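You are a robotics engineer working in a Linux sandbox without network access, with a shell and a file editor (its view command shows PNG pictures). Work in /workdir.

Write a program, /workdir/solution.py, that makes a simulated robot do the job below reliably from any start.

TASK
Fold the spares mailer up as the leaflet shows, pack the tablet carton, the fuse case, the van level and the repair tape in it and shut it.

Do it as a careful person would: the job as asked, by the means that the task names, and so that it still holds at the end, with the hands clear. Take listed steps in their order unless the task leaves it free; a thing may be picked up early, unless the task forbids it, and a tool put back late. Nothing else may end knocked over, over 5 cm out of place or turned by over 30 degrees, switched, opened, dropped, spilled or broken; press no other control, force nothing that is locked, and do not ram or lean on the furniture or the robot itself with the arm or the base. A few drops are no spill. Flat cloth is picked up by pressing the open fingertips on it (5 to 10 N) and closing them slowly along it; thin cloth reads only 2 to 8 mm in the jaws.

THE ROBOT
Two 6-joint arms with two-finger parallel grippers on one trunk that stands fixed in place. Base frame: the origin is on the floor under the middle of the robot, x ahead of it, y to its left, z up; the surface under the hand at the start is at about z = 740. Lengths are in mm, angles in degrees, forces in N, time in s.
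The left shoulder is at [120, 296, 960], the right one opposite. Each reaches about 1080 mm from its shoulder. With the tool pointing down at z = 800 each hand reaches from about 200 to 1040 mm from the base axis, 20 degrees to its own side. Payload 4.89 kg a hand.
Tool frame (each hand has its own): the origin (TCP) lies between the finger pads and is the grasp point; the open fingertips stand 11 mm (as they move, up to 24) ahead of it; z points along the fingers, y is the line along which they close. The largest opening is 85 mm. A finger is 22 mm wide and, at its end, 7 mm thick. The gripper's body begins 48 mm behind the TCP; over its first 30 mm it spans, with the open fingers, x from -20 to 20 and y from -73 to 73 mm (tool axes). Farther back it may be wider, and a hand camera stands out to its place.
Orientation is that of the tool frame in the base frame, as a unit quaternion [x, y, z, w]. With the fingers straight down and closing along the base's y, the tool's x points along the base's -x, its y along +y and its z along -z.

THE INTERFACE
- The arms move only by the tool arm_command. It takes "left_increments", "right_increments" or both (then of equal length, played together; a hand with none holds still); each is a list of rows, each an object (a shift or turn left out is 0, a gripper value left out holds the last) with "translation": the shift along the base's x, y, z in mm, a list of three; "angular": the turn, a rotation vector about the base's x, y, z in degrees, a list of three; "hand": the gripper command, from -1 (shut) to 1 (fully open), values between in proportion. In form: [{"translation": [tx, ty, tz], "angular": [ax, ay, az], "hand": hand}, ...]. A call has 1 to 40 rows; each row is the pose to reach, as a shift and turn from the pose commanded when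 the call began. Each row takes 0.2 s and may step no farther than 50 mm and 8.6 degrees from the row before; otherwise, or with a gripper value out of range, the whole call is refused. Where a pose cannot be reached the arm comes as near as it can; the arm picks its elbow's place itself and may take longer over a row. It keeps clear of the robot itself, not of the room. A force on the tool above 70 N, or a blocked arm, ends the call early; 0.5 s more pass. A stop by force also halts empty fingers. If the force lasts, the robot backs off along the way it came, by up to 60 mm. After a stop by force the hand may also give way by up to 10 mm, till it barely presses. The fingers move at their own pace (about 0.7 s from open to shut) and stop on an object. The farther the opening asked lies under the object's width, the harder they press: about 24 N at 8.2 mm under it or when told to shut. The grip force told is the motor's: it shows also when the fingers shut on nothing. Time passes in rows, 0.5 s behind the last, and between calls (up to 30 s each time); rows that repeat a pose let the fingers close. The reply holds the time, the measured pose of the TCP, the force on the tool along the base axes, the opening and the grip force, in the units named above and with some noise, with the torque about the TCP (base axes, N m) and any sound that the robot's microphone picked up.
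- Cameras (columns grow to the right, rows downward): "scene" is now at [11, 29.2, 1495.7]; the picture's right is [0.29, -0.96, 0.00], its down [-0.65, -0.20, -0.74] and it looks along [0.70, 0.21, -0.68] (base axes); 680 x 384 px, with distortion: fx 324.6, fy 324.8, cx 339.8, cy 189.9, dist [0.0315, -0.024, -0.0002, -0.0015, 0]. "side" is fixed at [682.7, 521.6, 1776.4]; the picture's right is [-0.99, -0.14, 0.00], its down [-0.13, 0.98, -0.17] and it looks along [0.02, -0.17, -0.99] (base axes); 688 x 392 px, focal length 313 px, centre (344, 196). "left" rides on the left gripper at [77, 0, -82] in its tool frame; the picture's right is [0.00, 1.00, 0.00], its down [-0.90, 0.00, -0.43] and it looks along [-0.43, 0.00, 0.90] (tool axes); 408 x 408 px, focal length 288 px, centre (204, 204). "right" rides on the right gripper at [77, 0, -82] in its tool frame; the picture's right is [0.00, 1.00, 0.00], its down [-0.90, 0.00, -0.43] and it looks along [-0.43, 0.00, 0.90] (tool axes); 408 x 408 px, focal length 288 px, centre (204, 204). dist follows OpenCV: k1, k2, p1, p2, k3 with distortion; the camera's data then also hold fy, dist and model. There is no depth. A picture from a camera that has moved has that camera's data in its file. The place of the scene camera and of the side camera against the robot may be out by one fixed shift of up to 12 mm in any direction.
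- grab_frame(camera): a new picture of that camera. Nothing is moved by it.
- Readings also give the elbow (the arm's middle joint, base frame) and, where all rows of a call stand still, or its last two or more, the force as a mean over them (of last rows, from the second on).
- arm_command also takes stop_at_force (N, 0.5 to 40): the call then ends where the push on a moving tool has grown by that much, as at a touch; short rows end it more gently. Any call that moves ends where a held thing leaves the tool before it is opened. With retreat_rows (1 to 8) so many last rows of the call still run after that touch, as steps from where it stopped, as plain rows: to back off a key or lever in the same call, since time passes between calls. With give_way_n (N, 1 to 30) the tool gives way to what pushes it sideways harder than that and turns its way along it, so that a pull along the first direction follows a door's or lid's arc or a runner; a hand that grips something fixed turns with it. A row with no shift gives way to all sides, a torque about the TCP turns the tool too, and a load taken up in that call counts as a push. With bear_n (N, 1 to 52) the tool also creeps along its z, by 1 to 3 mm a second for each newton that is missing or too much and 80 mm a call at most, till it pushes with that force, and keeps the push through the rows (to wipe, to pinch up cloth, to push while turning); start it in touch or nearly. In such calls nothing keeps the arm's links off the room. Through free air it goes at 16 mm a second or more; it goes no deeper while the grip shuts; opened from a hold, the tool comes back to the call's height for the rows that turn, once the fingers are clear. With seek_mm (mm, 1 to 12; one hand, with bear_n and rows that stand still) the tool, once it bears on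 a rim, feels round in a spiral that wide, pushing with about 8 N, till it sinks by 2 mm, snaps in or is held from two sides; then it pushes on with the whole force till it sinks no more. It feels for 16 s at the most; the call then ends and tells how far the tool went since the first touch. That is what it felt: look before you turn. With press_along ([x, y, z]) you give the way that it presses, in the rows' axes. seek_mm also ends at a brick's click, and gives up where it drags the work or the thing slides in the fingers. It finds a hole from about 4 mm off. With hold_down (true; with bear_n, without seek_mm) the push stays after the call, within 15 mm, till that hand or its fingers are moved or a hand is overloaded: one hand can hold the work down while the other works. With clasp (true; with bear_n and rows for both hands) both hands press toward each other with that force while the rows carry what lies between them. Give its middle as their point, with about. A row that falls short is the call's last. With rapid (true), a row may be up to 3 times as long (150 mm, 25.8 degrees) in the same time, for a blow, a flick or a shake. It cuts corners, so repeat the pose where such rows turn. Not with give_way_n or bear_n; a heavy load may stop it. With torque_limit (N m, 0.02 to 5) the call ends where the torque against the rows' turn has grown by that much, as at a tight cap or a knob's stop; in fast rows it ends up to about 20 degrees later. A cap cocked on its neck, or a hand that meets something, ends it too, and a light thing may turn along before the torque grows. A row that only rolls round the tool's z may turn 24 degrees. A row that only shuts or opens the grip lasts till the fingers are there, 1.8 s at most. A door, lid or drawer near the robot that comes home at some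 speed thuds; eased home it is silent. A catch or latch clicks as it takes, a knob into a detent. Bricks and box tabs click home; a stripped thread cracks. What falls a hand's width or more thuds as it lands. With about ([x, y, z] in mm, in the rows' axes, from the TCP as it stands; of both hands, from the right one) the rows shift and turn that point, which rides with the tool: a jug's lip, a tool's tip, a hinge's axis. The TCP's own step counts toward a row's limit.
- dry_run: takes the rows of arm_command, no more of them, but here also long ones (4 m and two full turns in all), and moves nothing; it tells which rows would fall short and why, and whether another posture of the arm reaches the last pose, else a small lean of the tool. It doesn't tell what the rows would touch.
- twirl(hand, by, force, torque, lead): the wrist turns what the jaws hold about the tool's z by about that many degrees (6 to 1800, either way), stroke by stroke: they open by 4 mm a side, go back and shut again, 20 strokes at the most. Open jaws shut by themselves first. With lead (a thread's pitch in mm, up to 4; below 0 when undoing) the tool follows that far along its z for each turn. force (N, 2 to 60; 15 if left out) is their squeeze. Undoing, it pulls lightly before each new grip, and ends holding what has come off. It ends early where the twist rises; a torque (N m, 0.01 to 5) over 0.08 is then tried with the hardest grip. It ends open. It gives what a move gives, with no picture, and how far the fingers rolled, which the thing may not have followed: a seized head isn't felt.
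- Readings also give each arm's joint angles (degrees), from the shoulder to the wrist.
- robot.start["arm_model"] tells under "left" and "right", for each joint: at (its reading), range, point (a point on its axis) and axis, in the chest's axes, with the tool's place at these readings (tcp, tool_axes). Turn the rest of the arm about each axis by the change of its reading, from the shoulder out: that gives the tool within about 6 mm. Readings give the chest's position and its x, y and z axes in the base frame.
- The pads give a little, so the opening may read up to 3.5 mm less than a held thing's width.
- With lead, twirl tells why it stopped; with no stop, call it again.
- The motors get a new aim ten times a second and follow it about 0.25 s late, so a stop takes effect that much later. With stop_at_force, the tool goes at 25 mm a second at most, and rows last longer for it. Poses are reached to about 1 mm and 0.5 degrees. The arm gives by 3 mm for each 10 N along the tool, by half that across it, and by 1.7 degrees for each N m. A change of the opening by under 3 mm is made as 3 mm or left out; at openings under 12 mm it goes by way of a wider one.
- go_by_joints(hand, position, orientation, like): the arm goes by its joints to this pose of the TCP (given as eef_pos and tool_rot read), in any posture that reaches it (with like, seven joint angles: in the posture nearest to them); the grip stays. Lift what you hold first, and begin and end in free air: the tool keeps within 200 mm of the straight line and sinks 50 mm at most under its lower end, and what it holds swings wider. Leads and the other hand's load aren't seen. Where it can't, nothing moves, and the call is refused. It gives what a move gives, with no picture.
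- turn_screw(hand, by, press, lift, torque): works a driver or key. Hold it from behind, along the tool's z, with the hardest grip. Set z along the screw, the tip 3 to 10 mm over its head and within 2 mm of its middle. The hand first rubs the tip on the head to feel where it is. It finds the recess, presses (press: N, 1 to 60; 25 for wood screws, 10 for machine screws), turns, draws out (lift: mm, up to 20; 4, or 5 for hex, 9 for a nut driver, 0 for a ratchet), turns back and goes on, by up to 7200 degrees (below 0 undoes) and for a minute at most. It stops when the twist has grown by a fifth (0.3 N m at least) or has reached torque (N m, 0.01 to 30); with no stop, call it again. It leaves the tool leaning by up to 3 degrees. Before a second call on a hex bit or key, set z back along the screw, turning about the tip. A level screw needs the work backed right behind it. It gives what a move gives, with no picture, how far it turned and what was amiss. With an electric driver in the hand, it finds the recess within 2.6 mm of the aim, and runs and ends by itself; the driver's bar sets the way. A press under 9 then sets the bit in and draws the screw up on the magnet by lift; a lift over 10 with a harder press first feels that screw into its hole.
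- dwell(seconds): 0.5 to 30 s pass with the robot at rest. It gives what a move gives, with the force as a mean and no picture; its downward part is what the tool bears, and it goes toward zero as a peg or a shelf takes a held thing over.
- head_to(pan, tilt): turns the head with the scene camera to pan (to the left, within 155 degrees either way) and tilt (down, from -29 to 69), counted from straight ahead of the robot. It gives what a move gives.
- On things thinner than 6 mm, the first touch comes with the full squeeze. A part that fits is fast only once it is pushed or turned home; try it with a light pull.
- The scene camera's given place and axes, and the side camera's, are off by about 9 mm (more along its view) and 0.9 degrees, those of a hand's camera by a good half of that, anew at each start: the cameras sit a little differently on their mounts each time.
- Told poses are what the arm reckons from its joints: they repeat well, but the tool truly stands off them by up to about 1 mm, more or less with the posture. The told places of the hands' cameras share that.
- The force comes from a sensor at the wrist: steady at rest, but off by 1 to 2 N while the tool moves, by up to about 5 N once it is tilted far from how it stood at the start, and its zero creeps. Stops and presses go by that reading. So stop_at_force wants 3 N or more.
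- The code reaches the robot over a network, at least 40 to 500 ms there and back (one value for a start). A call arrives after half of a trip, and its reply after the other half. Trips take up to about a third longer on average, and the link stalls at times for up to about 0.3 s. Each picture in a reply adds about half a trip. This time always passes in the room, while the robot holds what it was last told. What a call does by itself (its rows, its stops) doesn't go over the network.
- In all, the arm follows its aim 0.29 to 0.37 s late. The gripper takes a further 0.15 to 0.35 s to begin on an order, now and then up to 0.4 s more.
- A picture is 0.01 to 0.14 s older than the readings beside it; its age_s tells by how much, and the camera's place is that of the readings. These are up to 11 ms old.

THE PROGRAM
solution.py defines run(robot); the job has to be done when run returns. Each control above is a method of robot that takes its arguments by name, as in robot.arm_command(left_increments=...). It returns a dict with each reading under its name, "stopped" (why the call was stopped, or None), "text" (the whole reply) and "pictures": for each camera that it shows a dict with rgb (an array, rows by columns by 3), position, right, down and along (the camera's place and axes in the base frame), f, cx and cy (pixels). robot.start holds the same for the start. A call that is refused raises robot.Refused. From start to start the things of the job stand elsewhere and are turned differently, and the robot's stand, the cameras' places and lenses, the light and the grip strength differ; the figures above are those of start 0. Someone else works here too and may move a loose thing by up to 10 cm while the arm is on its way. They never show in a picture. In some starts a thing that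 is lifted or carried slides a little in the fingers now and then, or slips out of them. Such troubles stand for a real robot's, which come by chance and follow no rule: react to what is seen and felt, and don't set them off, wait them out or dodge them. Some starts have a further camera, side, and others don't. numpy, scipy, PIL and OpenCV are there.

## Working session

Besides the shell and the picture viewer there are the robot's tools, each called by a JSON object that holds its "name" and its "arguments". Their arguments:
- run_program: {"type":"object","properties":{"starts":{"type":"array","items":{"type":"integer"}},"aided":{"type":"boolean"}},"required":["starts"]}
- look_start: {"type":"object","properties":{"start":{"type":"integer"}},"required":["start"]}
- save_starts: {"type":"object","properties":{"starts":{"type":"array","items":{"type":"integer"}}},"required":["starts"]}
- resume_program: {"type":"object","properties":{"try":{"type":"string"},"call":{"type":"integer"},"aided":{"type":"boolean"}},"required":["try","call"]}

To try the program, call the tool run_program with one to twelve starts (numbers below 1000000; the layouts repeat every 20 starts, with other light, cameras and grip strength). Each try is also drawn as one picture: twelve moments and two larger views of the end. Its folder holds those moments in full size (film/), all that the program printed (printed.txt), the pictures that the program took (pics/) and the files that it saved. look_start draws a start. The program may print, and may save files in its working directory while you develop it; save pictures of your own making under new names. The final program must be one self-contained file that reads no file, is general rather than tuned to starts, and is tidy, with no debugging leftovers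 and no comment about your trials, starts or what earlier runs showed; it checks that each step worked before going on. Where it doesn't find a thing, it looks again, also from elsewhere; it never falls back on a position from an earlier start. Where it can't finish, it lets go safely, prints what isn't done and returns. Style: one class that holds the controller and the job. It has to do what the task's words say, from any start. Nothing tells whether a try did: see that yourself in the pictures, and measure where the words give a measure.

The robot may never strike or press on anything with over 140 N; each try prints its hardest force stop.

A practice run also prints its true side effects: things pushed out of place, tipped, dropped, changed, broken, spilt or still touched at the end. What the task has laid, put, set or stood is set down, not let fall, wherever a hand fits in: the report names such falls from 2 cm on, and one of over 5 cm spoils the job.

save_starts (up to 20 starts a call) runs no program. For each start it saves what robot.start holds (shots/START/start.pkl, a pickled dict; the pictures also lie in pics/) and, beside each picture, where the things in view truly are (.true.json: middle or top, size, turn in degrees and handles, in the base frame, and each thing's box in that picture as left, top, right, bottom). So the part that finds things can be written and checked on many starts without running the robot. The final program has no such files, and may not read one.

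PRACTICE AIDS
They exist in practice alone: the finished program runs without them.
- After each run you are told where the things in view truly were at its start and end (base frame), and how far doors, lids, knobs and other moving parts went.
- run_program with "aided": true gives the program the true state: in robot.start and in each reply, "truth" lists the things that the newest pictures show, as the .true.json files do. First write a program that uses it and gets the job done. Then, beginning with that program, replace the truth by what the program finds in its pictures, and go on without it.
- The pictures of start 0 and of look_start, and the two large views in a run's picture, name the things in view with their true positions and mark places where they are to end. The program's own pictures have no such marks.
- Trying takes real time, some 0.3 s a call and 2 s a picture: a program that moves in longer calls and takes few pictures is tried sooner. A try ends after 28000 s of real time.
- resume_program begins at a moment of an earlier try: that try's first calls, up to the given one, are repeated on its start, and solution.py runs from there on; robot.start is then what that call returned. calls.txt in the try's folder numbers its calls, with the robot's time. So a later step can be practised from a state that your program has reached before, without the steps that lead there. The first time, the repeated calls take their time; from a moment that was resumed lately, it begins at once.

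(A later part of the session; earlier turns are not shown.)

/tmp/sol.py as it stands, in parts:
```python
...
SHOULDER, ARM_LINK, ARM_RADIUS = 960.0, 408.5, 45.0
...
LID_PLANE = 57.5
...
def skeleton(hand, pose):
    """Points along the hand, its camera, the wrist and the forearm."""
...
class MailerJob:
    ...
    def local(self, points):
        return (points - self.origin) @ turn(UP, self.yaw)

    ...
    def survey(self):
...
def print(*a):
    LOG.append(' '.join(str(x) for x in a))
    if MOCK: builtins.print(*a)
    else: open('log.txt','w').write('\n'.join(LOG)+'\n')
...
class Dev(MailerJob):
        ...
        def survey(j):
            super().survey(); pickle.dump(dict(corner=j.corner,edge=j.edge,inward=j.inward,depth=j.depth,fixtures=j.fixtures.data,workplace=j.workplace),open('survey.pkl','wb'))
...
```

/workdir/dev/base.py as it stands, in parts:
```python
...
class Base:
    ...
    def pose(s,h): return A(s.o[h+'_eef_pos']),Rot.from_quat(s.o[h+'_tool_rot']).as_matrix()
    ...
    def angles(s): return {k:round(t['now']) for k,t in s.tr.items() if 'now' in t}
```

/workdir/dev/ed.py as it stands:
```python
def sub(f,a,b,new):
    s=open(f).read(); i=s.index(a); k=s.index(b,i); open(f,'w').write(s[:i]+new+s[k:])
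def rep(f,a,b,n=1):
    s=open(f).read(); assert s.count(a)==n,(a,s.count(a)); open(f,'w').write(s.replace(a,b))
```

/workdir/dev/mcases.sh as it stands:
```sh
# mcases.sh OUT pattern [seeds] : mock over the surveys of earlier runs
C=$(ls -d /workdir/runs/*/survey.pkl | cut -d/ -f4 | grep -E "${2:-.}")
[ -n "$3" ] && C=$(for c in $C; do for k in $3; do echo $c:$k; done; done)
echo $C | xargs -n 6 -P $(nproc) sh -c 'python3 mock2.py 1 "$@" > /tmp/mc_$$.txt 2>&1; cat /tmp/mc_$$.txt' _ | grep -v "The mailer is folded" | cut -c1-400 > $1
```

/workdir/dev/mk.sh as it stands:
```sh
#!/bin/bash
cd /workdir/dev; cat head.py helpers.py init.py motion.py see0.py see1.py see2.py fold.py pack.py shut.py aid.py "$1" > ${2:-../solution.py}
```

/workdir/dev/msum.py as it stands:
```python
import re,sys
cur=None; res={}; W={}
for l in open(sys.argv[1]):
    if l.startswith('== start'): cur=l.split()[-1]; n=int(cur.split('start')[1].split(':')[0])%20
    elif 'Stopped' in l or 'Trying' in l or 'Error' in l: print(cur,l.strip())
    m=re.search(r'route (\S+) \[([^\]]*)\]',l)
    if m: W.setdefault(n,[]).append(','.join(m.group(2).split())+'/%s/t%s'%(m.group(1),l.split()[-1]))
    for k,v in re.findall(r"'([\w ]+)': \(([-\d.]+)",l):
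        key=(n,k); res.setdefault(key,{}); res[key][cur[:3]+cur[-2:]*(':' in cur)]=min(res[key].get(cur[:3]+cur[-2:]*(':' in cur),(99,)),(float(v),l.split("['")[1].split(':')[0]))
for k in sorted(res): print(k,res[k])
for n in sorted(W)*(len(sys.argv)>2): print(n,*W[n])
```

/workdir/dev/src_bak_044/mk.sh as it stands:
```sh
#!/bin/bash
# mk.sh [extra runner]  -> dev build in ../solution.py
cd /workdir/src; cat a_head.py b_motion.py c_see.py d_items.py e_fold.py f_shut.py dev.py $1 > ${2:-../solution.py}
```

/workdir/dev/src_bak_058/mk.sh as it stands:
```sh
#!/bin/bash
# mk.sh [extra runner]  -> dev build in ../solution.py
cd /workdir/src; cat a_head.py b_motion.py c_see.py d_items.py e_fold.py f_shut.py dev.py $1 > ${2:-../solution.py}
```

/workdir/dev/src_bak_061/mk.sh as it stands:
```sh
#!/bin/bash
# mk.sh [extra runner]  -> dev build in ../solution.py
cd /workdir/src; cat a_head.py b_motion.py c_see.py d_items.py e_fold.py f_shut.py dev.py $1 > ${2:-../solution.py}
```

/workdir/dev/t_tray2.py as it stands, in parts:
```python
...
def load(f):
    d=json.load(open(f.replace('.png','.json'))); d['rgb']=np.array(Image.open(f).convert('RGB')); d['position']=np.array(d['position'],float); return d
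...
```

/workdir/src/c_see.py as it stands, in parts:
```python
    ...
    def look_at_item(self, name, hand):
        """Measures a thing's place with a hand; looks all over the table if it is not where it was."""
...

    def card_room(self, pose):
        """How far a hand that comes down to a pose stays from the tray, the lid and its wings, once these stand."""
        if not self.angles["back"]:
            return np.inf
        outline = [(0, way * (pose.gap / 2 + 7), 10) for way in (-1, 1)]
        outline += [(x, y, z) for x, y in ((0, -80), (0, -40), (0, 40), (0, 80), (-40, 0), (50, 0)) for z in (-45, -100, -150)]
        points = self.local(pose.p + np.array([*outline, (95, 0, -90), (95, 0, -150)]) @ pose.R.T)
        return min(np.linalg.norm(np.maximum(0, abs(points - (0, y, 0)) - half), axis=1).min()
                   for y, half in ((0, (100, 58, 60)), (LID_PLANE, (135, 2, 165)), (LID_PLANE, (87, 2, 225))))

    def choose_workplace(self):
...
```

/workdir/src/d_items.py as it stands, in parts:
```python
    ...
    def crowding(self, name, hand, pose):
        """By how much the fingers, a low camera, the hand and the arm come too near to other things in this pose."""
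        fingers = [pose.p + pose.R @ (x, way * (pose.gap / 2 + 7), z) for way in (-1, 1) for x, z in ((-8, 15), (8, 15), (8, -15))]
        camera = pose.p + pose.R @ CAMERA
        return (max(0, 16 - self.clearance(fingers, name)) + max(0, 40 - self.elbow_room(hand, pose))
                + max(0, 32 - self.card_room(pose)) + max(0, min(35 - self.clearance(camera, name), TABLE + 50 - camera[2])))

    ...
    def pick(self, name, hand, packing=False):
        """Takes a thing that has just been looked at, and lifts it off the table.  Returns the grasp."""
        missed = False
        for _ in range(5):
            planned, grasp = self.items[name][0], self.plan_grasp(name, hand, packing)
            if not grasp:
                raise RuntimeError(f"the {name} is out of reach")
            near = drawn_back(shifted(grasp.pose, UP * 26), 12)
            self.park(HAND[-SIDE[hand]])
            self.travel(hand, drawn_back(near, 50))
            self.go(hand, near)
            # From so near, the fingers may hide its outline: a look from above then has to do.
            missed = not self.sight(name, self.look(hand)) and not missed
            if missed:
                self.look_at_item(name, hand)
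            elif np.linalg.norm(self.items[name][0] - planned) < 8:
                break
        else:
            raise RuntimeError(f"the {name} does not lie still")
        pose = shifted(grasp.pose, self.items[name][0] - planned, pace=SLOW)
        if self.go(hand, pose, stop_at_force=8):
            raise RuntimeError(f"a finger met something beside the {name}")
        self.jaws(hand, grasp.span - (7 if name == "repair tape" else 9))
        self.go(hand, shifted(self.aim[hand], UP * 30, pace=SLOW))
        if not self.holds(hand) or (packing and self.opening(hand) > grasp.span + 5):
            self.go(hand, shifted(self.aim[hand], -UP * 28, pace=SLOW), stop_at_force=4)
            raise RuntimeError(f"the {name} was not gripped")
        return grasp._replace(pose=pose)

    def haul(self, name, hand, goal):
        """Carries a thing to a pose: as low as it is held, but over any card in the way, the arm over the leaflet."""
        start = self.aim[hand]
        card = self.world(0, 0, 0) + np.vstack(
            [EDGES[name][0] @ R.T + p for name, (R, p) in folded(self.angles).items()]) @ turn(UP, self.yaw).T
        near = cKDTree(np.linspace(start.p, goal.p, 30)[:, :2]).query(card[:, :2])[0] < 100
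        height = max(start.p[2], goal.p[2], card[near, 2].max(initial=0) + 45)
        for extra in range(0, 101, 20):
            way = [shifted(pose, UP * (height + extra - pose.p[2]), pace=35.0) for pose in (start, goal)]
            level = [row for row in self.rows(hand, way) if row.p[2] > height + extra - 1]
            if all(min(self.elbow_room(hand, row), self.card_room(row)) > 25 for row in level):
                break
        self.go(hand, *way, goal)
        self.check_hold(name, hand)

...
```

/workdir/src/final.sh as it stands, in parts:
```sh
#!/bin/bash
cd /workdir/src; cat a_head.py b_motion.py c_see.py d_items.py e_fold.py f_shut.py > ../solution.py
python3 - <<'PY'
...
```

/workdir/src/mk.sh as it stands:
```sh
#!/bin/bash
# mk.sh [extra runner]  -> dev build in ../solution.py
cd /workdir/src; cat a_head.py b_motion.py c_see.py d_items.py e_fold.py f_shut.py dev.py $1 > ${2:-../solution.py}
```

```bash
cd /workdir/dev; awk '/== start/{c=$3} /HIGH/{print c, $0}' /tmp/after2.txt | cut -c1-260 | head -30; echo; awk '/== start/{c=$3} /BODY/{print c, $0}' /tmp/after2.txt | cut -c1-200;  python3 msum.py /tmp/after2.txt 1 | tail -20 | cut -c1-200
```

```text
024_start43    fc l0/c0->[ 680 -180], vl r0/c0->[ 790 -120], rt r0/c0->[ 780 -230], twist -19 clear 44, slide -119,60 clear 133, slide -47,25 clear 119, route 58 [500  50], tc l37/c58->[680 280], pack fc r20/c15, HIGH fc 40 | t 809
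024_start44    vl l0/c0->[270 -30], slide -82,-0 clear 22, route 34 [440 100], rt l0/c0->[800 190], tc l43/c49->[740 -60], fc l37/c37->[810  20], HIGH vl 49 | t 793
024_start46    vl l0/c0->[310  70], rt l0/c0->[320 -50], slide -80,0 clear 69, route 54 [520  90], drag l tc, tc r22/c58->[810 -80], fc l43/c73->[880 190], HIGH vl 50 | t 823
024_start49    tc l12/c18->[280  70], vl l0/c0->[300 -50], rt l0/c0->[ 390 -120], twist 39 clear 158, slide -28,0 clear 169, route 36 [520  90], fc r43/c229->[880 190], HIGH tc 50 | t 801
028_start99    fc l12/c42->[ 670 -150], vl r0/c0->[ 740 -220], HIGH rt 40, rt r0/c0->[ 750 -320], slide -81,50 clear 93, slide -13,10 clear 84, route 57 [490  80], tc l22/c28->[670 310] | t 785
031_start84    vl l0/c0->[260 -10], slide -82,-0 clear 22, route 35 [440  90], rt l0/c0->[800 190], tc r30/c42->[800 -10], fc l37/c37->[710 -80], HIGH tc 20, HIGH vl 50 | t 783
031_start86    vl l0/c0->[310  60], rt l0/c0->[320 -60], slide -79,-0 clear 68, route 54 [520  80], drag l tc, tc r22/c58->[820 -80], fc l43/c73->[880 180], HIGH vl 50 | t 825
025_start63    fc l0/c0->[ 680 -180], vl r0/c0->[ 790 -120], rt r0/c0->[ 780 -230], twist -19 clear 34, slide -117,65 clear 114, slide -47,25 clear 118, route 58 [500  50], tc l37/c58->[680 280], pack fc r20/c15, HIGH fc 40 | t 809
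025_start69    tc l12/c18->[310  60], vl l0/c0->[320 -60], rt l0/c0->[ 400 -140], twist 39 clear 158, slide -32,-0 clear 170, route 38 [520  80], fc r43/c254->[880 180], HIGH tc 50 | t 802
028_start84    vl l0/c0->[260 -10], slide -82,-0 clear 22, route 35 [440  90], rt l0/c0->[800 190], tc r30/c36->[800 -10], fc l37/c37->[710 -80], HIGH tc 20, HIGH vl 50 | t 783
028_start86    vl l0/c0->[310  60], rt l0/c0->[320 -60], slide -79,-0 clear 68, route 54 [520  80], drag l tc, tc r22/c58->[820 -80], fc l43/c73->[880 180], HIGH vl 50 | t 825
032_start109    tc l12/c18->[310  80], vl l0/c0->[320 -40], rt l0/c0->[ 390 -120], twist 39 clear 158, slide -30,-0 clear 169, route 44 [520 100], HIGH fc 20, fc r43/c297->[890 200], HIGH tc 50 | t 801
032_start114    tc l0/c0->[ 690 -170], vl r0/c0->[ 810 -190], rt r0/c0->[ 790 -300], twist 45 clear 130, twist 39 clear 59, slide -127,-0 clear 212, slide -47,-0 clear 245, route 53 [510  60], fc l43/c79->[690 290], pack tc r20/c16, HIGH tc 40 | t 837
032_start119    fc l12/c42->[ 660 -200], vl r0/c0->[ 750 -250], HIGH rt 40, rt r0/c0->[ 750 -350], slide -81,50 clear 93, slide -13,10 clear 84, route 51 [480  30], tc l22/c28->[660 260] | t 786
034_start136    fc l12/c12->[ 670 -160], vl r0/c0->[ 780 -120], rt r0/c0->[ 670 -280], slide -133,-0 clear 85, slide -53,-0 clear 98, route 59 [490  70], tc l43/c49->[670 300], pack fc r20/c15, HIGH fc 40 | t 788
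034_start137    fc l12/c12->[ 690 -200], vl r0/c0->[ 780 -260], rt r0/c0->[ 780 -360], slide -96,-0 clear 99, slide -16,-0 clear 99, route 58 [510  30], tc l22/c22->[690 260], pack fc r20/c15, HIGH fc 20 | t 784
044_start143    fc l0/c0->[ 680 -180], vl r0/c0->[ 790 -120], rt r0/c0->[ 780 -230], twist -19 clear 38, slide -119,65 clear 118, slide -49,25 clear 120, route 58 [500  50], tc l37/c58->[680 280], pack fc r20/c15, HIGH fc 40 | t 809
044_start144    vl l0/c0->[270 -30], slide -71,-0 clear 19, route 34 [440 100], rt l0/c0->[830 180], tc r37/c43->[810  20], fc l37/c37->[730 -70], HIGH tc 20, HIGH vl 49 | t 784
044_start146    vl l0/c0->[310  80], rt l0/c0->[320 -40], slide -81,-0 clear 68, route 54 [520 100], drag l tc, tc r22/c66->[820 -70], fc l43/c73->[890 200], HIGH vl 50 | t 825
044_start147    fc l0/c0->[ 690 -200], vl r0/c0->[ 800 -160], rt r0/c0->[ 770 -270], slide -102,-0 clear 113, slide -22,0 clear 124, route 39 [510  10], tc l37/c82->[690 240], pack fc r20/c15, HIGH fc 80 | t 789
044_start149    tc l12/c18->[260 -20], vl r0/c0->[ 530 -350], rt l0/c0->[ 360 -200], twist 39 clear 158, slide -27,0 clear 169, route 99 [520  80], HIGH rt 48, rt l0/c0->[880 180], HIGH fc 80, fc r43/c229->[810 -80], pack fc r14/c21, pack vl r20/c15 | t 834
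044_start159    fc l12/c42->[ 670 -170], vl r0/c0->[ 750 -230], HIGH rt 40, rt r0/c0->[ 760 -330], slide -100,75 clear 88, slide -36,30 clear 63, route 58 [490  60], tc l22/c28->[670 290] | t 787
052_start203    fc l0/c0->[ 670 -160], vl r0/c0->[ 780 -120], rt r0/c0->[ 750 -230], twist -19 clear 33, slide -119,65 clear 109, slide -48,25 clear 118, route 59 [490  70], tc l37/c58->[670 300], pack fc r20/c15, HIGH fc 40 | t 807
052_start204    vl l0/c0->[270 -30], slide -83,-0 clear 20, route 38 [440 110], tc r30/c36->[790 -10], fc l37/c37->[850 190], HIGH vl 44 | t 753
052_start206    vl l0/c0->[310  70], rt l0/c0->[320 -50], slide -88,0 clear 70, route 54 [520  90], drag l tc, tc r22/c73->[820 -70], fc l43/c73->[880 190], HIGH vl 50 | t 825
052_start207    fc l0/c0->[ 680 -200], vl r0/c0->[ 780 -160], rt r0/c0->[ 760 -270], slide -106,-0 clear 112, slide -26,-0 clear 124, route 58 [500  30], tc l37/c82->[680 260], pack fc r20/c15, HIGH fc 20 | t 787
052_start209    tc l12/c18->[290 -40], vl l0/c0->[280  70], rt l0/c0->[ 390 -120], twist 39 clear 158, slide -27,-0 clear 169, route 36 [520  90], HIGH fc 100, fc r43/c268->[810 -80], pack fc r14/c36, HIGH vl 50 | t 788
060_start224    vl l0/c0->[270 -30], rt l0/c0->[270  80], slide -84,-0 clear 22, route 39 [460 100], tc l43/c49->[830 190], fc l37/c37->[750 -70], HIGH rt 51 | t 789
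060_start226    vl l0/c0->[310  50], rt l0/c0->[320 -60], slide -65,-0 clear 62, route 51 [520  70], drag l tc, tc r22/c58->[840 -80], fc l43/c73->[880 170], HIGH vl 50 | t 824
060_start227    fc l0/c0->[ 690 -200], vl r0/c0->[ 790 -160], rt r0/c0->[ 770 -270], slide -106,-0 clear 111, slide -26,-0 clear 122, route 58 [510  30], tc l37/c82->[690 260], pack fc r20/c15, HIGH fc 20 | t 788

024_start44       call 236 7 ['haul:960', 'carry_in:1084', 'stow:1097'] {'left BODY': (9.7, 5)} {}
024_start44       call 237 11 ['carry_in:1085', 'stow:1097', 'pack:1113'] {'left BODY': (14.9, 0)} {}
031_start84       call 235 7 ['haul:960', 'carry_in:1084', 'stow:1097'] {'left BODY': (12.7, 5)} {}
028_start84       call 235 7 ['haul:960', 'carry_in:1084', 'stow:1097'] {'left BODY': (12.7, 5)} {}
044_start144       call 235 7 ['haul:960', 'carry_in:1084', 'stow:1097'] {'left BODY': (9.7, 5)} {}
044_start144       call 236 11 ['carry_in:1085', 'stow:1097', 'pack:1113'] {'left BODY': (14.9, 0)} {}
052_start204       call 186 7 ['haul:960', 'carry_in:1084', 'stow:1097'] {'left BODY': (6.7, 6)} {}
052_start204       call 187 11 ['carry_in:1085', 'stow:1097', 'pack:1113'] {'left BODY': (12.2, 0)} {}
0 510,30/70/t742 500,50/61/t741 500,50/62/t741 490,80/60/t741 490,60/61/t741
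1 480,30/38/t766 460,30/42/t766 480,10/32/t767
2 500,40/45/t795 510,40/41/t795 490,60/43/t797 510,30/41/t795 500,50/46/t795
3 500,50/58/t809 480,90/59/t809 500,50/58/t809 480,90/59/t809 500,50/58/t809 490,70/59/t807
4 440,100/34/t793 440,90/35/t783 440,90/35/t783 440,100/34/t784 440,110/38/t753 460,100/39/t789
5 480,90/65/t755 510,10/21/t753 500,50/36/t753 490,60/42/t756
6 520,90/54/t823 520,80/54/t825 520,80/54/t825 520,100/54/t825 520,90/54/t825 520,70/51/t824
7 480,90/59/t790 490,50/58/t791 510,10/39/t789 500,30/58/t787 510,30/58/t788
8 500,50/84/t804 490,60/83/t789 500,60/80/t789 500,40/77/t789
9 520,90/36/t801 520,80/38/t802 520,100/44/t801 520,80/99/t834 520,90/36/t788 520,100/44/t802
10 510,20/60/t801 500,40/60/t801 500,40/60/t801 510,40/57/t801 490,50/60/t801
11 490,60/79/t766 500,50/42/t767 510,10/44/t767 500,50/71/t766
12 540,-50/45/t766 540,-50/45/t765 540,-60/43/t766
13 500,60/49/t767 490,60/59/t771 500,20/46/t766
14 500,70/53/t840 500,70/53/t840 510,60/53/t837 480,90/69/t838 520,70/58/t836 500,50/62/t836
15 490,80/102/t786 500,30/57/t773
16 490,70/59/t788
17 510,30/58/t784
18 500,30/78/t792
19 490,80/57/t785 480,30/51/t786 490,60/58/t787
```

```bash
cd /workdir/dev; time bash mcases.sh /tmp/rand1.txt "^05|^06" "1 2"; python3 msum.py /tmp/rand1.txt | cut -c1-330; grep -c "== start" /tmp/rand1.txt
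```

```text
052_start206:2 Trying again: the fuse case is out of reach.
052_start206:2 Trying again: there is no way to move the fuse case.
052_start206:2 Trying again: there is no way to move the fuse case.
052_start206:2 Stopped: there is no way to move the fuse case.  Not done: folding the mailer, packing it, shutting it.
052_start211:1 Trying again: the fuse case is out of reach.
060_start225:1 Trying again: the fuse case is out of reach.
(1, 'left card') {'052:2': (9.4, 'haul')}
(3, 'right card') {'052:2': (14.8, 'haul')}
(4, 'left BODY') {'052:1': (12.4, 'haul'), '052:2': (12.1, 'haul')}
(4, 'right armbox') {'060:1': (-13.0, 'pick')}
(4, 'right trunk') {'060:1': (99,), '060:2': (99,)}
(5, 'left item') {'052:1': (5.6, 'pick')}
(7, 'right card') {'060:1': (13.6, 'haul')}
(9, 'right item') {'052:2': (8.4, 'fold_ear')}
(9, 'right leaflet') {'052:1': (-25.2, 'pick'), '052:2': (1.6, 'haul')}
(9, 'right trunk') {'060:1': (41.6, 'travel')}
(9, 'right wall') {'060:1': (-45.7, 'travel')}
(10, 'left armbox') {'052:2': (-17.0, 'pick')}
48
real	2m56.802s
user	5m47.138s
sys	0m0.673s
```

```bash
cd /workdir/dev; for c in 060_start224:1 052_start210:2 052_start209:1 060_start229:1 052_start206:2 052_start211:1 060_start225:1; do awk -v c=$c '/== start/{p=($3==c)} p' /tmp/rand1.txt | cut -c1-380; done
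```

```text
== start 060_start224:1
      call 200 4 ['pick:939', 'carry_in:1075', 'stow:1097'] {'right armbox': (-13.0, 3)} {}
      call 201 1 ['pick:941', 'carry_in:1075', 'stow:1097'] {'right armbox': (-13.0, 0)} {}
      call 202 3 ['pick:942', 'carry_in:1075', 'stow:1097'] {'right armbox': (-7.4, 0)} {}
      call 235 3 ['travel:457', 'pick:928', 'carry_in:1075'] {'right trunk': (99.4, 2)} {}
   vl l0/c0->[270 -30], rt l0/c0->[270  80], slide -88,-0 clear 22, route 39 [460 100], tc l43/c49->[830 190], fc l37/c37->[760 -60], MOVE fc[725  11], HIGH fc 40, MOVE vl[308 -71], HIGH rt 51 | t 803
== start 052_start210:2
      call 192 2 ['pick:929', 'carry_in:1075', 'stow:1097'] {'left armbox': (-4.4, 1)} {}
      call 193 1 ['look:518', 'pick:931', 'carry_in:1075'] {'left armbox': (-4.4, 0)} {}
      call 194 4 ['pick:939', 'carry_in:1075', 'stow:1097'] {'left armbox': (-17.0, 3)} {}
      call 195 1 ['pick:941', 'carry_in:1075', 'stow:1097'] {'left armbox': (-17.0, 0)} {}
      call 196 3 ['pick:942', 'carry_in:1075', 'stow:1097'] {'left armbox': (-14.4, 0)} {}
   vl r0/c0->[ 730 -190], slide -141,15 clear 45, slide -61,5 clear 45, rt r12/c12->[ 680 -290], route 63 [500  40], fc l12/c12->[680 270], drag l tc, tc l30/c81->[790 210], MOVE tc[705 191], HIGH tc 80, MOVE vl[ 774 -167] | t 813
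== start 052_start209:1
      call 116 2 ['pick:929', 'set_aside:1033', 'bring_nearer:1064'] {'right leaflet': (-8.6, 1)} {}
      call 117 1 ['look:518', 'pick:931', 'set_aside:1033'] {'right leaflet': (-8.6, 0)} {}
      call 118 4 ['pick:939', 'set_aside:1033', 'bring_nearer:1064'] {'right leaflet': (-25.2, 3)} {}
      call 119 1 ['pick:941', 'set_aside:1033', 'bring_nearer:1064'] {'right leaflet': (-25.2, 0)} {}
      call 120 3 ['pick:942', 'set_aside:1033', 'bring_nearer:1064'] {'right leaflet': (-20.8, 0)} {}
      call 121 24 ['haul:960', 'set_aside:1036', 'bring_nearer:1064'] {'right leaflet': (0.5, 0)} {}
   tc l12/c18->[310  50], vl l0/c0->[330 -70], rt r0/c0->[ 510 -360], twist 39 clear 158, slide -21,-0 clear 168, route 54 [520  70], MOVE fc[1081 -142], HIGH fc 100, fc r43/c590->[880 170], HIGH tc 50 | t 802
== start 060_start229:1
      call 225 31 ['travel:457', 'pick:928', 'carry_in:1075'] {'right wall': (-45.7, 18), 'right trunk': (41.6, 21)} {}
      call 226 2 ['pick:929', 'carry_in:1075', 'stow:1097'] {'right trunk': (58.0, 0)} {}
      call 227 1 ['look:518', 'pick:931', 'carry_in:1075'] {'right trunk': (61.5, 0)} {}
      call 228 4 ['pick:939', 'carry_in:1075', 'stow:1097'] {'right trunk': (61.9, 0)} {}
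      call 229 1 ['pick:941', 'carry_in:1075', 'stow:1097'] {'right trunk': (63.2, 0)} {}
      call 230 3 ['pick:942', 'carry_in:1075', 'stow:1097'] {'right trunk': (63.2, 0)} {}
      call 231 10 ['haul:960', 'carry_in:1084', 'stow:1097'] {'right trunk': (63.2, 0)} {}
   tc l12/c18->[310  80], vl l0/c0->[320 -40], rt l0/c0->[ 390 -120], twist 39 clear 158, slide -38,-0 clear 171, route 44 [520 100], MOVE fc[1040  -19], fc r43/c79->[890 200], HIGH tc 50, MOVE vl[ 260 -116] | t 816
== start 052_start206:2
Trying again: the fuse case is out of reach.
Trying again: there is no way to move the fuse case.
Trying again: there is no way to move the fuse case.
Stopped: there is no way to move the fuse case.  Not done: folding the mailer, packing it, shutting it.
   MOVE vl[401 -84], vl l0/c0->[310  60], rt l0/c0->[320 -60], slide -89,0 clear 70, route 54 [520  80], drag l tc, tc r22/c74->[850 -60], MOVE fc[1139  123] | t 357
== start 052_start211:1
Trying again: the fuse case is out of reach.
   vl r0/c0->[ 710 -210], MOVE rt[434 106], rt r0/c0->[ 800 -150], slide -59,-0 clear 21, route 43 [510  20], tc l0/c0->[690 250], MOVE fc[1119  373], drag l fc, fc l37/c67->[860 140] | t 802
== start 060_start225:1
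Trying again: the fuse case is out of reach.
   vl r0/c0->[ 680 -240], slide -109,-0 clear 95, slide -29,-0 clear 120, route 34 [500  40], MOVE tc[936 400], tc l0/c0->[680 270], MOVE fc[1151  497], drag l fc, fc l43/c94->[690 370] | t 787
```

```bash
cd /workdir/src; PYTHONPATH=../dev python3 - <<'E'
from ed import rep
rep('c_see.py','''    def card_room(self, pose):
        """How far a hand that comes down to a pose stays from the tray, the lid and its wings, once these stand."""
        if not self.angles["back"]:
            return np.inf
        outline = [(0, way * (pose.gap / 2 + 7), 10) for way in (-1, 1)]
        outline += [(x, y, z) for x, y in ((0, -80), (0, -40), (0, 40), (0, 80), (-40, 0), (50, 0)) for z in (-45, -100, -150)]
        points = self.local(pose.p + np.array([*outline, (95, 0, -90), (95, 0, -150)]) @ pose.R.T)
        return min(np.linalg.norm(np.maximum(0, abs(points - (0, y, 0)) - half), axis=1).min()
                   for y, half in ((0, (100, 58, 60)), (LID_PLANE, (135, 2, 165)), (LID_PLANE, (87, 2, 225))))
''','''    def card_room(self, hand, pose):
        """How far a hand and its arm stay from the tray, the lid and its wings, once these stand."""
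        def distance(points):
            return min(np.linalg.norm(np.maximum(0, abs(self.local(points) - (0, y, 0)) - half), axis=1).min()
                       for y, half in ((0, (100, 58, 60)), (LID_PLANE, (135, 2, 165)), (LID_PLANE, (87, 2, 225))))

        if not self.angles["back"]:
            return np.inf
        outline = [(0, way * (pose.gap / 2 + 7), 10) for way in (-1, 1)] + [(95, 0, -90), (95, 0, -150)]
        outline += [(x, y, z) for x, y in ((0, -80), (0, -40), (0, 40), (0, 80), (-40, 0), (50, 0)) for z in (-45, -100, -150)]
        return min(distance(pose.p + np.array(outline) @ pose.R.T), distance(skeleton(hand, pose)[16:]) - ARM_RADIUS)
''',1)
rep('c_see.py','self.card_room(pose))','self.card_room(hand, pose))',1)
rep('d_items.py','32 - self.card_room(pose)','32 - self.card_room(hand, pose)',1)
rep('d_items.py','self.card_room(row)','self.card_room(hand, row)',1)
rep('d_items.py','''            if missed:
                self.look_at_item(name, hand)
            elif np.linalg.norm(self.items[name][0] - planned) < 8:
                break
''','''            if missed:
                self.look_at_item(name, hand)
            astray = np.linalg.norm(self.items[name][0] - planned)
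            if astray > 25:
                raise RuntimeError(f"the {name} has been moved")
            if astray < 8 and not missed:
                break
''',1)
E
cd ../dev; time bash mcases.sh /tmp/rand2.txt "^05|^06" "1 2"; python3 msum.py /tmp/rand2.txt | grep -v "has been moved" | cut -c1-330; time bash mcases.sh /tmp/after3.txt "^05|^06|^04"; python3 msum.py /tmp/after3.txt | cut -c1-330;
```

```text
052_start205:2 Trying again: the fuse case had to be moved first.
052_start206:2 Trying again: there is no way to move the fuse case.
052_start206:2 Trying again: there is no way to move the fuse case.
052_start206:2 Stopped: there is no way to move the fuse case.  Not done: folding the mailer, packing it, shutting it.
052_start209:2 Trying again: the tablet carton had to be moved first.
060_start226:1 Trying again: the van level had to be moved first.
060_start229:1 Trying again: the van level had to be moved first.
060_start232:1 Trying again: the tablet carton had to be moved first.
060_start233:2 Trying again: the van level had to be moved first.
(1, 'left item') {'052:2': (1.6, 'pick')}
(3, 'right card') {'052:2': (14.8, 'haul')}
(4, 'left BODY') {'052:1': (12.4, 'haul'), '052:2': (12.1, 'haul')}
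(4, 'right trunk') {'060:1': (99,), '060:2': (99,)}
(5, 'left item') {'052:1': (5.6, 'pick')}
(7, 'right card') {'060:1': (13.6, 'haul')}
(9, 'left trunk') {'052:2': (94.9, 'look')}
(9, 'right item') {'052:2': (8.4, 'fold_ear')}
(9, 'right leaflet') {'052:1': (-25.2, 'pick'), '052:2': (2.9, 'haul')}
(9, 'right limit2') {'060:1': (5.8, 'haul')}
(9, 'right wall') {'060:1': (-48.0, 'travel')}
(3, 'right card') {'052': (14.9, 'haul')}
(4, 'left BODY') {'044': (9.7, 'haul'), '052': (6.7, 'haul')}
(4, 'right trunk') {'060': (99,)}
(7, 'right card') {'044': (14.2, 'haul'), '052': (12.8, 'haul'), '060': (13.0, 'haul')}
(9, 'left trunk') {'044': (88.7, 'set_down')}
(9, 'right item') {'052': (9.4, 'fold_ear')}
(14, 'left limit2') {'044': (5.6, 'travel'), '060': (5.6, 'travel')}
real	3m17.328s
user	6m25.879s
sys	0m0.667s

real	2m19.086s
user	4m28.867s
sys	0m0.450s
```

```bash
cd /workdir/dev; for c in 060_start229:1 052_start201:2 052_start209:2 060_start224:1 052_start210:2; do awk -v c=$c '/== start/{p=($3==c)} p' /tmp/rand2.txt | cut -c1-380; done; grep -n "def capsules" -A12 geo.py; python3 - <<'E'
import pickle,numpy as np
d=pickle.load(open('/workdir/runs/060_start229/survey.pkl','rb')); print({k:np.round(v,2) for k,v in d.items() if k!='fixtures'})
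E
```

```text
== start 060_start229:1
Trying again: the fuse case has been moved.
Trying again: the van level has been moved.
      call 233 14 ['travel:457', 'watch:526', 'look_at_item:773'] {'right wall': (-48.0, 10)} {}
      call 234 1 ['look:518', 'watch:527', 'look_at_item:773'] {'right wall': (-9.6, 0)} {}
      call 235 1 ['travel:457', 'watch:526', 'look_at_item:773'] {'right wall': (-9.6, 0)} {}
      call 236 1 ['look:518', 'watch:527', 'look_at_item:773'] {'right wall': (-9.6, 0)} {}
      call 237 13 ['travel:457', 'pick:930', 'set_aside:1038'] {'right wall': (-6.4, 0)} {}
      call 243 40 ['haul:965', 'set_aside:1041', 'carry_in:1076'] {'right wall': (-39.5, 8), 'right limit2': (5.8, 25)} {}
Trying again: the van level had to be moved first.
   tc l12/c18->[310  80], vl l0/c0->[320 -40], rt l0/c0->[ 390 -120], twist 39 clear 158, slide -38,-0 clear 171, route 44 [520 100], MOVE fc[1040  -19], fc r43/c79->[890 200], HIGH tc 50, MOVE vl[ 260 -116], HIGH vl 294, vl r0/c0->[820 -70] | t 877
== start 052_start201:2
Trying again: the tablet carton has been moved.
      call 184 4 ['pick:944', 'carry_in:1080', 'stow:1102'] {'left item': (1.6, 3)} {}
Trying again: the van level has been moved.
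   vl r0/c0->[ 700 -220], rt r0/c0->[ 740 -310], slide -75,0 clear 94, route 29 [490  10], fc l37/c43->[670 260], tc l12/c18->[770 200], MOVE tc[685 181], pack tc l20/c103, MOVE vl[ 649 -245] | t 799
== start 052_start209:2
      call 102 28 ['fold_ear:1253', 'fold_front:1413', 'fold:1444'] {'right item': (8.4, 8)} {}
Trying again: the tablet carton has been moved.
      call 190 14 ['travel:457', 'watch:526', 'look_at_item:773'] {'left trunk': (94.9, 9)} {}
      call 191 1 ['look:518', 'watch:527', 'look_at_item:773'] {'left trunk': (94.9, 0)} {}
      call 192 1 ['travel:457', 'watch:526', 'look_at_item:773'] {'left trunk': (94.9, 0)} {}
      call 193 1 ['look:518', 'watch:527', 'look_at_item:773'] {'left trunk': (94.9, 0)} {}
Trying again: the tablet carton had to be moved first.
Trying again: the tablet carton has been moved.
      call 244 9 ['haul:965', 'carry_in:1088', 'stow:1102'] {'right leaflet': (2.9, 7)} {}
      call 245 8 ['haul:965', 'carry_in:1089', 'stow:1102'] {'right leaflet': (4.9, 0)} {}
   tc l12/c18->[310  60], vl l0/c0->[320 -60], rt l0/c0->[ 400 -140], twist 39 clear 158, slide -25,-0 clear 169, route 38 [520  80], HIGH fc 80, fc r43/c243->[810 -80], MOVE tc[256  75], HIGH tc 208, tc l0/c0->[890 170], MOVE tc[827 187], pack fc r14/c36, HIGH fc 20, HIGH fc 20 | t 876
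== start 060_start224:1
Trying again: the fuse case has been moved.
Trying again: the van level has been moved.
      call 247 3 ['travel:457', 'pick:930', 'carry_in:1080'] {'right trunk': (99.4, 2)} {}
   vl l0/c0->[270 -30], rt l0/c0->[270  80], slide -88,-0 clear 22, route 39 [460 100], tc l43/c49->[830 190], fc l37/c37->[760 -60], MOVE fc[725  11], pack fc r20/c45, HIGH fc 80, MOVE vl[308 -71], HIGH rt 51 | t 833
== start 052_start210:2
Trying again: the tablet carton has been moved.
Trying again: the van level has been moved.
   vl r0/c0->[ 730 -190], slide -141,15 clear 45, slide -61,5 clear 45, rt r12/c12->[ 680 -290], route 63 [500  40], fc l12/c12->[680 270], drag l tc, tc l30/c81->[790 210], MOVE tc[705 191], pack tc l14/c36, MOVE vl[ 774 -167] | t 840
26:    def capsules(s,q):
27-        t,T,P,X=s.fk(q); sh=P[1]; ax=X[1]; sg=np.sign((P[2]-P[1])@ax)
28-        el=P[2]; w1=P[3]; w2=P[4]; w3=P[5]; el2=el+ax*((w1-el)@ax)
29-        return [(sh,el,58),(el,el2,58),(el2,w1,45),(w1-unit(w2-w1)*10,w2,42),(w2-unit(w3-w2)*45,w3,42),(w3-T[:,2]*140,t-T[:,2]*100,42)]
30-def tiplen(g): return 24.3-13.3*(g/85)**2.1
31-def boxpts(lo,hi,h=3):
32-    g=[np.linspace(a,b,max(2,int(np.ceil((b-a)/h))+1)) for a,b in zip(lo,hi)]
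33-    P=np.stack(np.meshgrid(*g,indexing='ij'),-1).reshape(-1,3)
34-    return P[((P==A(lo))|(P==A(hi))).any(1)]
35-def link(a,b,r,w,h=3):
36-    a,b=A(a),A(b); L=np.linalg.norm(b-a); u=(b-a)/L
37-    P=boxpts((-w,-r*.7,-r),(w,L+r*.7,r),h)
38-    return np.c_[P[:,0],a[0]+u[0]*P[:,1]-u[1]*P[:,2],a[1]+u[1]*P[:,1]+u[0]*P[:,2]]
{'corner': array([214.67, 299.28, 740.  ]), 'edge': array([ 1.  , -0.03,  0.  ]), 'inward': array([-0.03, -1.  ,  0.  ]), 'depth': np.float64(814.0), 'workplace': array([520.,  70., 740.])}
```

```bash
cd /workdir; cp -r src dev/src_bak_062; src/mk.sh; python3 -c "import ast;ast.parse(open('solution.py').read())"; tail -8 solution.py
```

```text
for n in('fetch_blank','latch_side_wall','wait'): after(n,'scene')
def run(robot):
    import pickle
    class J(Dev):
        def survey(j):
            super().survey(); pickle.dump(dict(corner=j.corner,edge=j.edge,inward=j.inward,depth=j.depth,fixtures=j.fixtures.data,workplace=j.workplace),open('survey.pkl','wb'))
    j=J(robot); j.run(); j.note('end','scene')
```

{"name": "run_program", "arguments": {"starts": [263,264,266,267,269,254,256,257,259,250,251,265], "aided": true}}

```text
start 263: the program ran to its end; ended at 1048 s after 441 calls; force stops 1, the hardest at 70 N; side effects: none; picture: runs/062_start263/film.png
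truly, at the start (base frame, mm): spares mailer middle [722.0, 257.0, 741.0], turned -96.0 degrees; tablet carton middle [1092.0, 431.0, 749.0], turned -130.0 degrees; spares mailer inside top [726.0, 257.0, 743.0], turned -96.0 degrees; fuse case middle [918.0, 428.0, 749.0], turned -116.0 degrees; van level middle [601.0, 60.0, 748.0], turned -62.0 degrees; repair tape middle [793.0, 46.0, 749.0], turned 62.0 degrees; spares mailer left front ear middle [651.0, 385.0, 741.0], turned to -0.0 degrees (shut 90.0, open 0.0); spares mailer left inner wall middle [742.0, 448.0, 741.0], turned to 0.0 degrees (shut 90.0, open 0.0); spares mailer left wall top middle [739.0, 416.0, 741.0], turned to 0.0 degrees (shut 90.0, open 0.0); spares mailer left outer wall middle [735.0, 384.0, 741.0], turned to -0.0 degrees (shut 90.0, open 0.0); spares mailer right inner wall middle [701.0, 67.0, 741.0], turned to 0.0 degrees (shut 90.0, open 0.0); spares mailer front wall middle [637.0, 266.0, 741.0], turned to 0.0 degrees (shut 90.0, open 0.0); spares mailer right front ear middle [625.0, 147.0, 741.0], turned to -0.0 degrees (shut 90.0, open 0.0); spares mailer right wall top middle [705.0, 98.0, 741.0], turned to 0.0 degrees (shut 90.0, open 0.0); spares mailer right outer wall middle [708.0, 131.0, 741.0], turned to -0.0 degrees (shut 90.0, open 0.0); spares mailer left back ear middle [818.0, 368.0, 741.0], turned to 0.0 degrees (shut 90.0, open 0.0)
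truly, at the end (base frame, mm): spares mailer middle [503.0, 6.0, 741.0], turned -90.0 degrees; tablet carton middle [509.0, 38.0, 752.0], turned 180.0 degrees; spares mailer inside top [507.0, 6.0, 743.0], turned -90.0 degrees; fuse case middle [512.0, -26.0, 752.0], turned 180.0 degrees; van level middle [514.0, 39.0, 770.0], turned -1.0 degrees; repair tape middle [511.0, -25.0, 770.0], turned 30.0 degrees; spares mailer right wall top middle [503.0, -89.0, 800.0], turned to 82.6 degrees (shut 90.0, open 0.0); spares mailer right front ear middle [471.0, -89.0, 770.0], turned to 89.5 degrees (shut 90.0, open 0.0); spares mailer right outer wall middle [503.0, -93.0, 771.0], turned to 89.6 degrees (shut 90.0, open 0.0); spares mailer right inner wall middle [503.0, -86.0, 772.0], turned to 96.6 degrees (shut 90.0, open 0.0); spares mailer right lid wing middle [503.0, -79.0, 776.0], turned to 95.2 degrees (shut 90.0, open 0.0); spares mailer right back ear middle [534.0, -89.0, 769.0], turned to 89.5 degrees (shut 90.0, open 0.0); spares mailer lid middle [503.0, 6.0, 797.0], turned to 91.2 degrees (shut 90.0, open 0.0); spares mailer front wall middle [446.0, 6.0, 770.0], turned to 89.2 degrees (shut 90.0, open 0.0); spares mailer tuck flap middle [449.0, 6.0, 769.0], turned to 88.3 degrees (shut 90.0, open 0.0)
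truly, parts that move: spares mailer left front ear turns from 90 (shut) to 0 (open) degrees: -0 at the start, -8.1 to 166.3 on the way, 89.5 at the end; spares mailer left inner wall turns from 90 (shut) to 0 (open) degrees: 0 at the start, 0 to 107.2 on the way, 95.6 at the end; spares mailer left wall top turns from 90 (shut) to 0 (open) degrees: 0 at the start, 0 to 99 on the way, 83.7 at the end; spares mailer left outer wall turns from 90 (shut) to 0 (open) degrees: -0 at the start, -0 to 90.3 on the way, 89.6 at the end; spares mailer right inner wall turns from 90 (shut) to 0 (open) degrees: 0 at the start, 0 to 109.3 on the way, 96.6 at the end; spares mailer front wall turns from 90 (shut) to 0 (open) degrees: 0 at the start, 0 to 140.3 on the way, 89.2 at the end; spares mailer right front ear turns from 90 (shut) to 0 (open) degrees: -0 at the start, -8.1 to 164.8 on the way, 89.5 at the end; spares mailer right wall top turns from 90 (shut) to 0 (open) degrees: 0 at the start, 0 to 92.4 on the way, 82.6 at the end

start 264: the program ran to its end; ended at 876 s after 422 calls; force stops 0; side effects: none; picture: runs/062_start264/film.png
truly, at the start (base frame, mm): spares mailer middle [779.0, 151.0, 741.0], turned -173.0 degrees; tablet carton middle [1025.0, -16.0, 749.0], turned 1.0 degrees; spares mailer inside top [779.0, 147.0, 743.0], turned -173.0 degrees; fuse case middle [1059.0, 198.0, 749.0], turned 129.0 degrees; van level middle [467.0, 126.0, 748.0], turned -37.0 degrees; repair tape middle [583.0, -121.0, 749.0], turned -21.0 degrees; spares mailer front wall middle [768.0, 236.0, 741.0], turned to 0.0 degrees (shut 90.0, open 0.0); spares mailer right front ear middle [649.0, 220.0, 741.0], turned to -0.0 degrees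 (shut 90.0, open 0.0); spares mailer left front ear middle [887.0, 250.0, 741.0], turned to -0.0 degrees (shut 90.0, open 0.0); leaflet middle [740.0, -310.0, 873.0], turned -178.0 degrees; spares mailer right outer wall middle [652.0, 136.0, 741.0], turned to -0.0 degrees (shut 90.0, open 0.0); spares mailer right wall top middle [620.0, 132.0, 741.0], turned to 0.0 degrees (shut 90.0, open 0.0); spares mailer right inner wall middle [588.0, 128.0, 741.0], turned to 0.0 degrees (shut 90.0, open 0.0); spares mailer left outer wall middle [905.0, 167.0, 741.0], turned to -0.0 degrees (shut 90.0, open 0.0); spares mailer right lid wing middle [692.0, -31.0, 741.0], turned to 0.0 degrees (shut 90.0, open 0.0); spares mailer left wall top middle [937.0, 171.0, 741.0], turned to 0.0 degrees (shut 90.0, open 0.0)
truly, at the end (base frame, mm): spares mailer middle [423.0, 81.0, 741.0], turned -90.0 degrees; tablet carton middle [429.0, 113.0, 752.0], turned 1.0 degrees; spares mailer inside top [427.0, 81.0, 743.0], turned -90.0 degrees; fuse case middle [431.0, 50.0, 752.0], turned -180.0 degrees; van level middle [432.0, 114.0, 770.0], turned 179.0 degrees; repair tape middle [430.0, 49.0, 770.0], turned 24.0 degrees; leaflet middle [740.0, -310.0, 873.0], turned -178.0 degrees; spares mailer right wall top middle [423.0, -14.0, 800.0], turned to 81.7 degrees (shut 90.0, open 0.0); spares mailer right outer wall middle [423.0, -17.0, 771.0], turned to 89.6 degrees (shut 90.0, open 0.0); spares mailer right front ear middle [391.0, -14.0, 770.0], turned to 89.5 degrees (shut 90.0, open 0.0); spares mailer right inner wall middle [423.0, -10.0, 772.0], turned to 97.6 degrees (shut 90.0, open 0.0); spares mailer right back ear middle [454.0, -14.0, 769.0], turned to 89.5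 degrees (shut 90.0, open 0.0); spares mailer right lid wing middle [423.0, -5.0, 776.0], turned to 91.7 degrees (shut 90.0, open 0.0)
truly, parts that move: spares mailer front wall turns from 90 (shut) to 0 (open) degrees: 0 at the start, 0 to 139.4 on the way, 89.2 at the end; spares mailer right front ear turns from 90 (shut) to 0 (open) degrees: -0 at the start, -6.7 to 165.8 on the way, 89.5 at the end; spares mailer left front ear turns from 90 (shut) to 0 (open) degrees: -0 at the start, -6.7 to 162.2 on the way, 89.5 at the end; spares mailer right outer wall turns from 90 (shut) to 0 (open) degrees: -0 at the start, -0 to 90.3 on the way, 89.6 at the end; spares mailer right wall top turns from 90 (shut) to 0 (open) degrees: 0 at the start, 0 to 89.6 on the way, 81.7 at the end; spares mailer right inner wall turns from 90 (shut) to 0 (open) degrees: 0 at the start, 0 to 109.6 on the way, 97.6 at the end; spares mailer left outer wall turns from 90 (shut) to 0 (open) degrees: -0 at the start, -0 to 90 on the way, 89.6 at the end; spares mailer right lid wing turns from 90 (shut) to 0 (open) degrees: 0 at the start, 0 to 156.1 on the way, 91.7 at the end

start 266: the program ran to its end; ended at 874 s after 418 calls; force stops 0; side effects: none; picture: runs/062_start266/film.png
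truly, at the start (base frame, mm): spares mailer middle [793.0, 153.0, 741.0], turned -172.0 degrees; tablet carton middle [1019.0, -23.0, 749.0], turned -120.0 degrees; spares mailer inside top [794.0, 149.0, 743.0], turned -172.0 degrees; fuse case middle [1080.0, 147.0, 749.0], turned -123.0 degrees; van level middle [421.0, -6.0, 748.0], turned -75.0 degrees; repair tape middle [610.0, -25.0, 749.0], turned 78.0 degrees; spares mailer right front ear middle [663.0, 220.0, 741.0], turned to -0.0 degrees (shut 90.0, open 0.0); spares mailer right inner wall middle [603.0, 127.0, 741.0], turned to 0.0 degrees (shut 90.0, open 0.0); spares mailer right wall top middle [635.0, 132.0, 741.0], turned to 0.0 degrees (shut 90.0, open 0.0); spares mailer right outer wall middle [667.0, 136.0, 741.0], turned to -0.0 degrees (shut 90.0, open 0.0); spares mailer right back ear middle [686.0, 54.0, 741.0], turned to 0.0 degrees (shut 90.0, open 0.0); spares mailer front wall middle [782.0, 238.0, 741.0], turned to 0.0 degrees (shut 90.0, open 0.0); spares mailer back wall middle [805.0, 68.0, 741.0], turned to -0.0 degrees (shut 90.0, open 0.0); spares mailer right lid wing middle [709.0, -30.0, 741.0], turned to 0.0 degrees (shut 90.0, open 0.0); spares mailer left front ear middle [900.0, 253.0, 741.0], turned to -0.0 degrees (shut 90.0, open 0.0); spares mailer tuck flap middle [827.0, -94.0, 741.0], turned to -0.0 degrees (shut 90.0, open 0.0)
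truly, at the end (base frame, mm): spares mailer middle [519.0, 88.0, 741.0], turned -91.0 degrees; tablet carton middle [525.0, 121.0, 752.0], turned 180.0 degrees; spares mailer inside top [523.0, 88.0, 743.0], turned -91.0 degrees; fuse case middle [528.0, 57.0, 752.0], turned -1.0 degrees; van level middle [528.0, 121.0, 770.0], turned 180.0 degrees; repair tape middle [526.0, 55.0, 770.0], turned 1.0 degrees; spares mailer right wall top middle [517.0, -7.0, 800.0], turned to 81.4 degrees (shut 90.0, open 0.0); spares mailer right front ear middle [485.0, -6.0, 769.0], turned to 89.5 degrees (shut 90.0, open 0.0); spares mailer right outer wall middle [517.0, -10.0, 771.0], turned to 89.6 degrees (shut 90.0, open 0.0); spares mailer right inner wall middle [517.0, -3.0, 772.0], turned to 97.8 degrees (shut 90.0, open 0.0); spares mailer right lid wing middle [518.0, 2.0, 776.0], turned to 90.8 degrees (shut 90.0, open 0.0)
truly, parts that move: spares mailer right front ear turns from 90 (shut) to 0 (open) degrees: -0 at the start, -7.4 to 161.9 on the way, 89.5 at the end; spares mailer right inner wall turns from 90 (shut) to 0 (open) degrees: 0 at the start, 0 to 110.2 on the way, 97.8 at the end; spares mailer right wall top turns from 90 (shut) to 0 (open) degrees: 0 at the start, 0 to 91.7 on the way, 81.4 at the end; spares mailer right outer wall turns from 90 (shut) to 0 (open) degrees: -0 at the start, -0 to 90.3 on the way, 89.6 at the end; spares mailer right back ear turns from 90 (shut) to 0 (open) degrees: 0 at the start, 0 to 159 on the way, 89.5 at the end; spares mailer front wall turns from 90 (shut) to 0 (open) degrees: 0 at the start, 0 to 140 on the way, 89.3 at the end; spares mailer back wall turns from 90 (shut) to 0 (open) degrees: -0 at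 the start, -0 to 91.3 on the way, 91.1 at the end; spares mailer right lid wing turns from 90 (shut) to 0 (open) degrees: 0 at the start, 0 to 156.1 on the way, 90.8 at the end

start 267: the program ran to its end; ended at 865 s after 437 calls; force stops 0; side effects: none; picture: runs/062_start267/film.png
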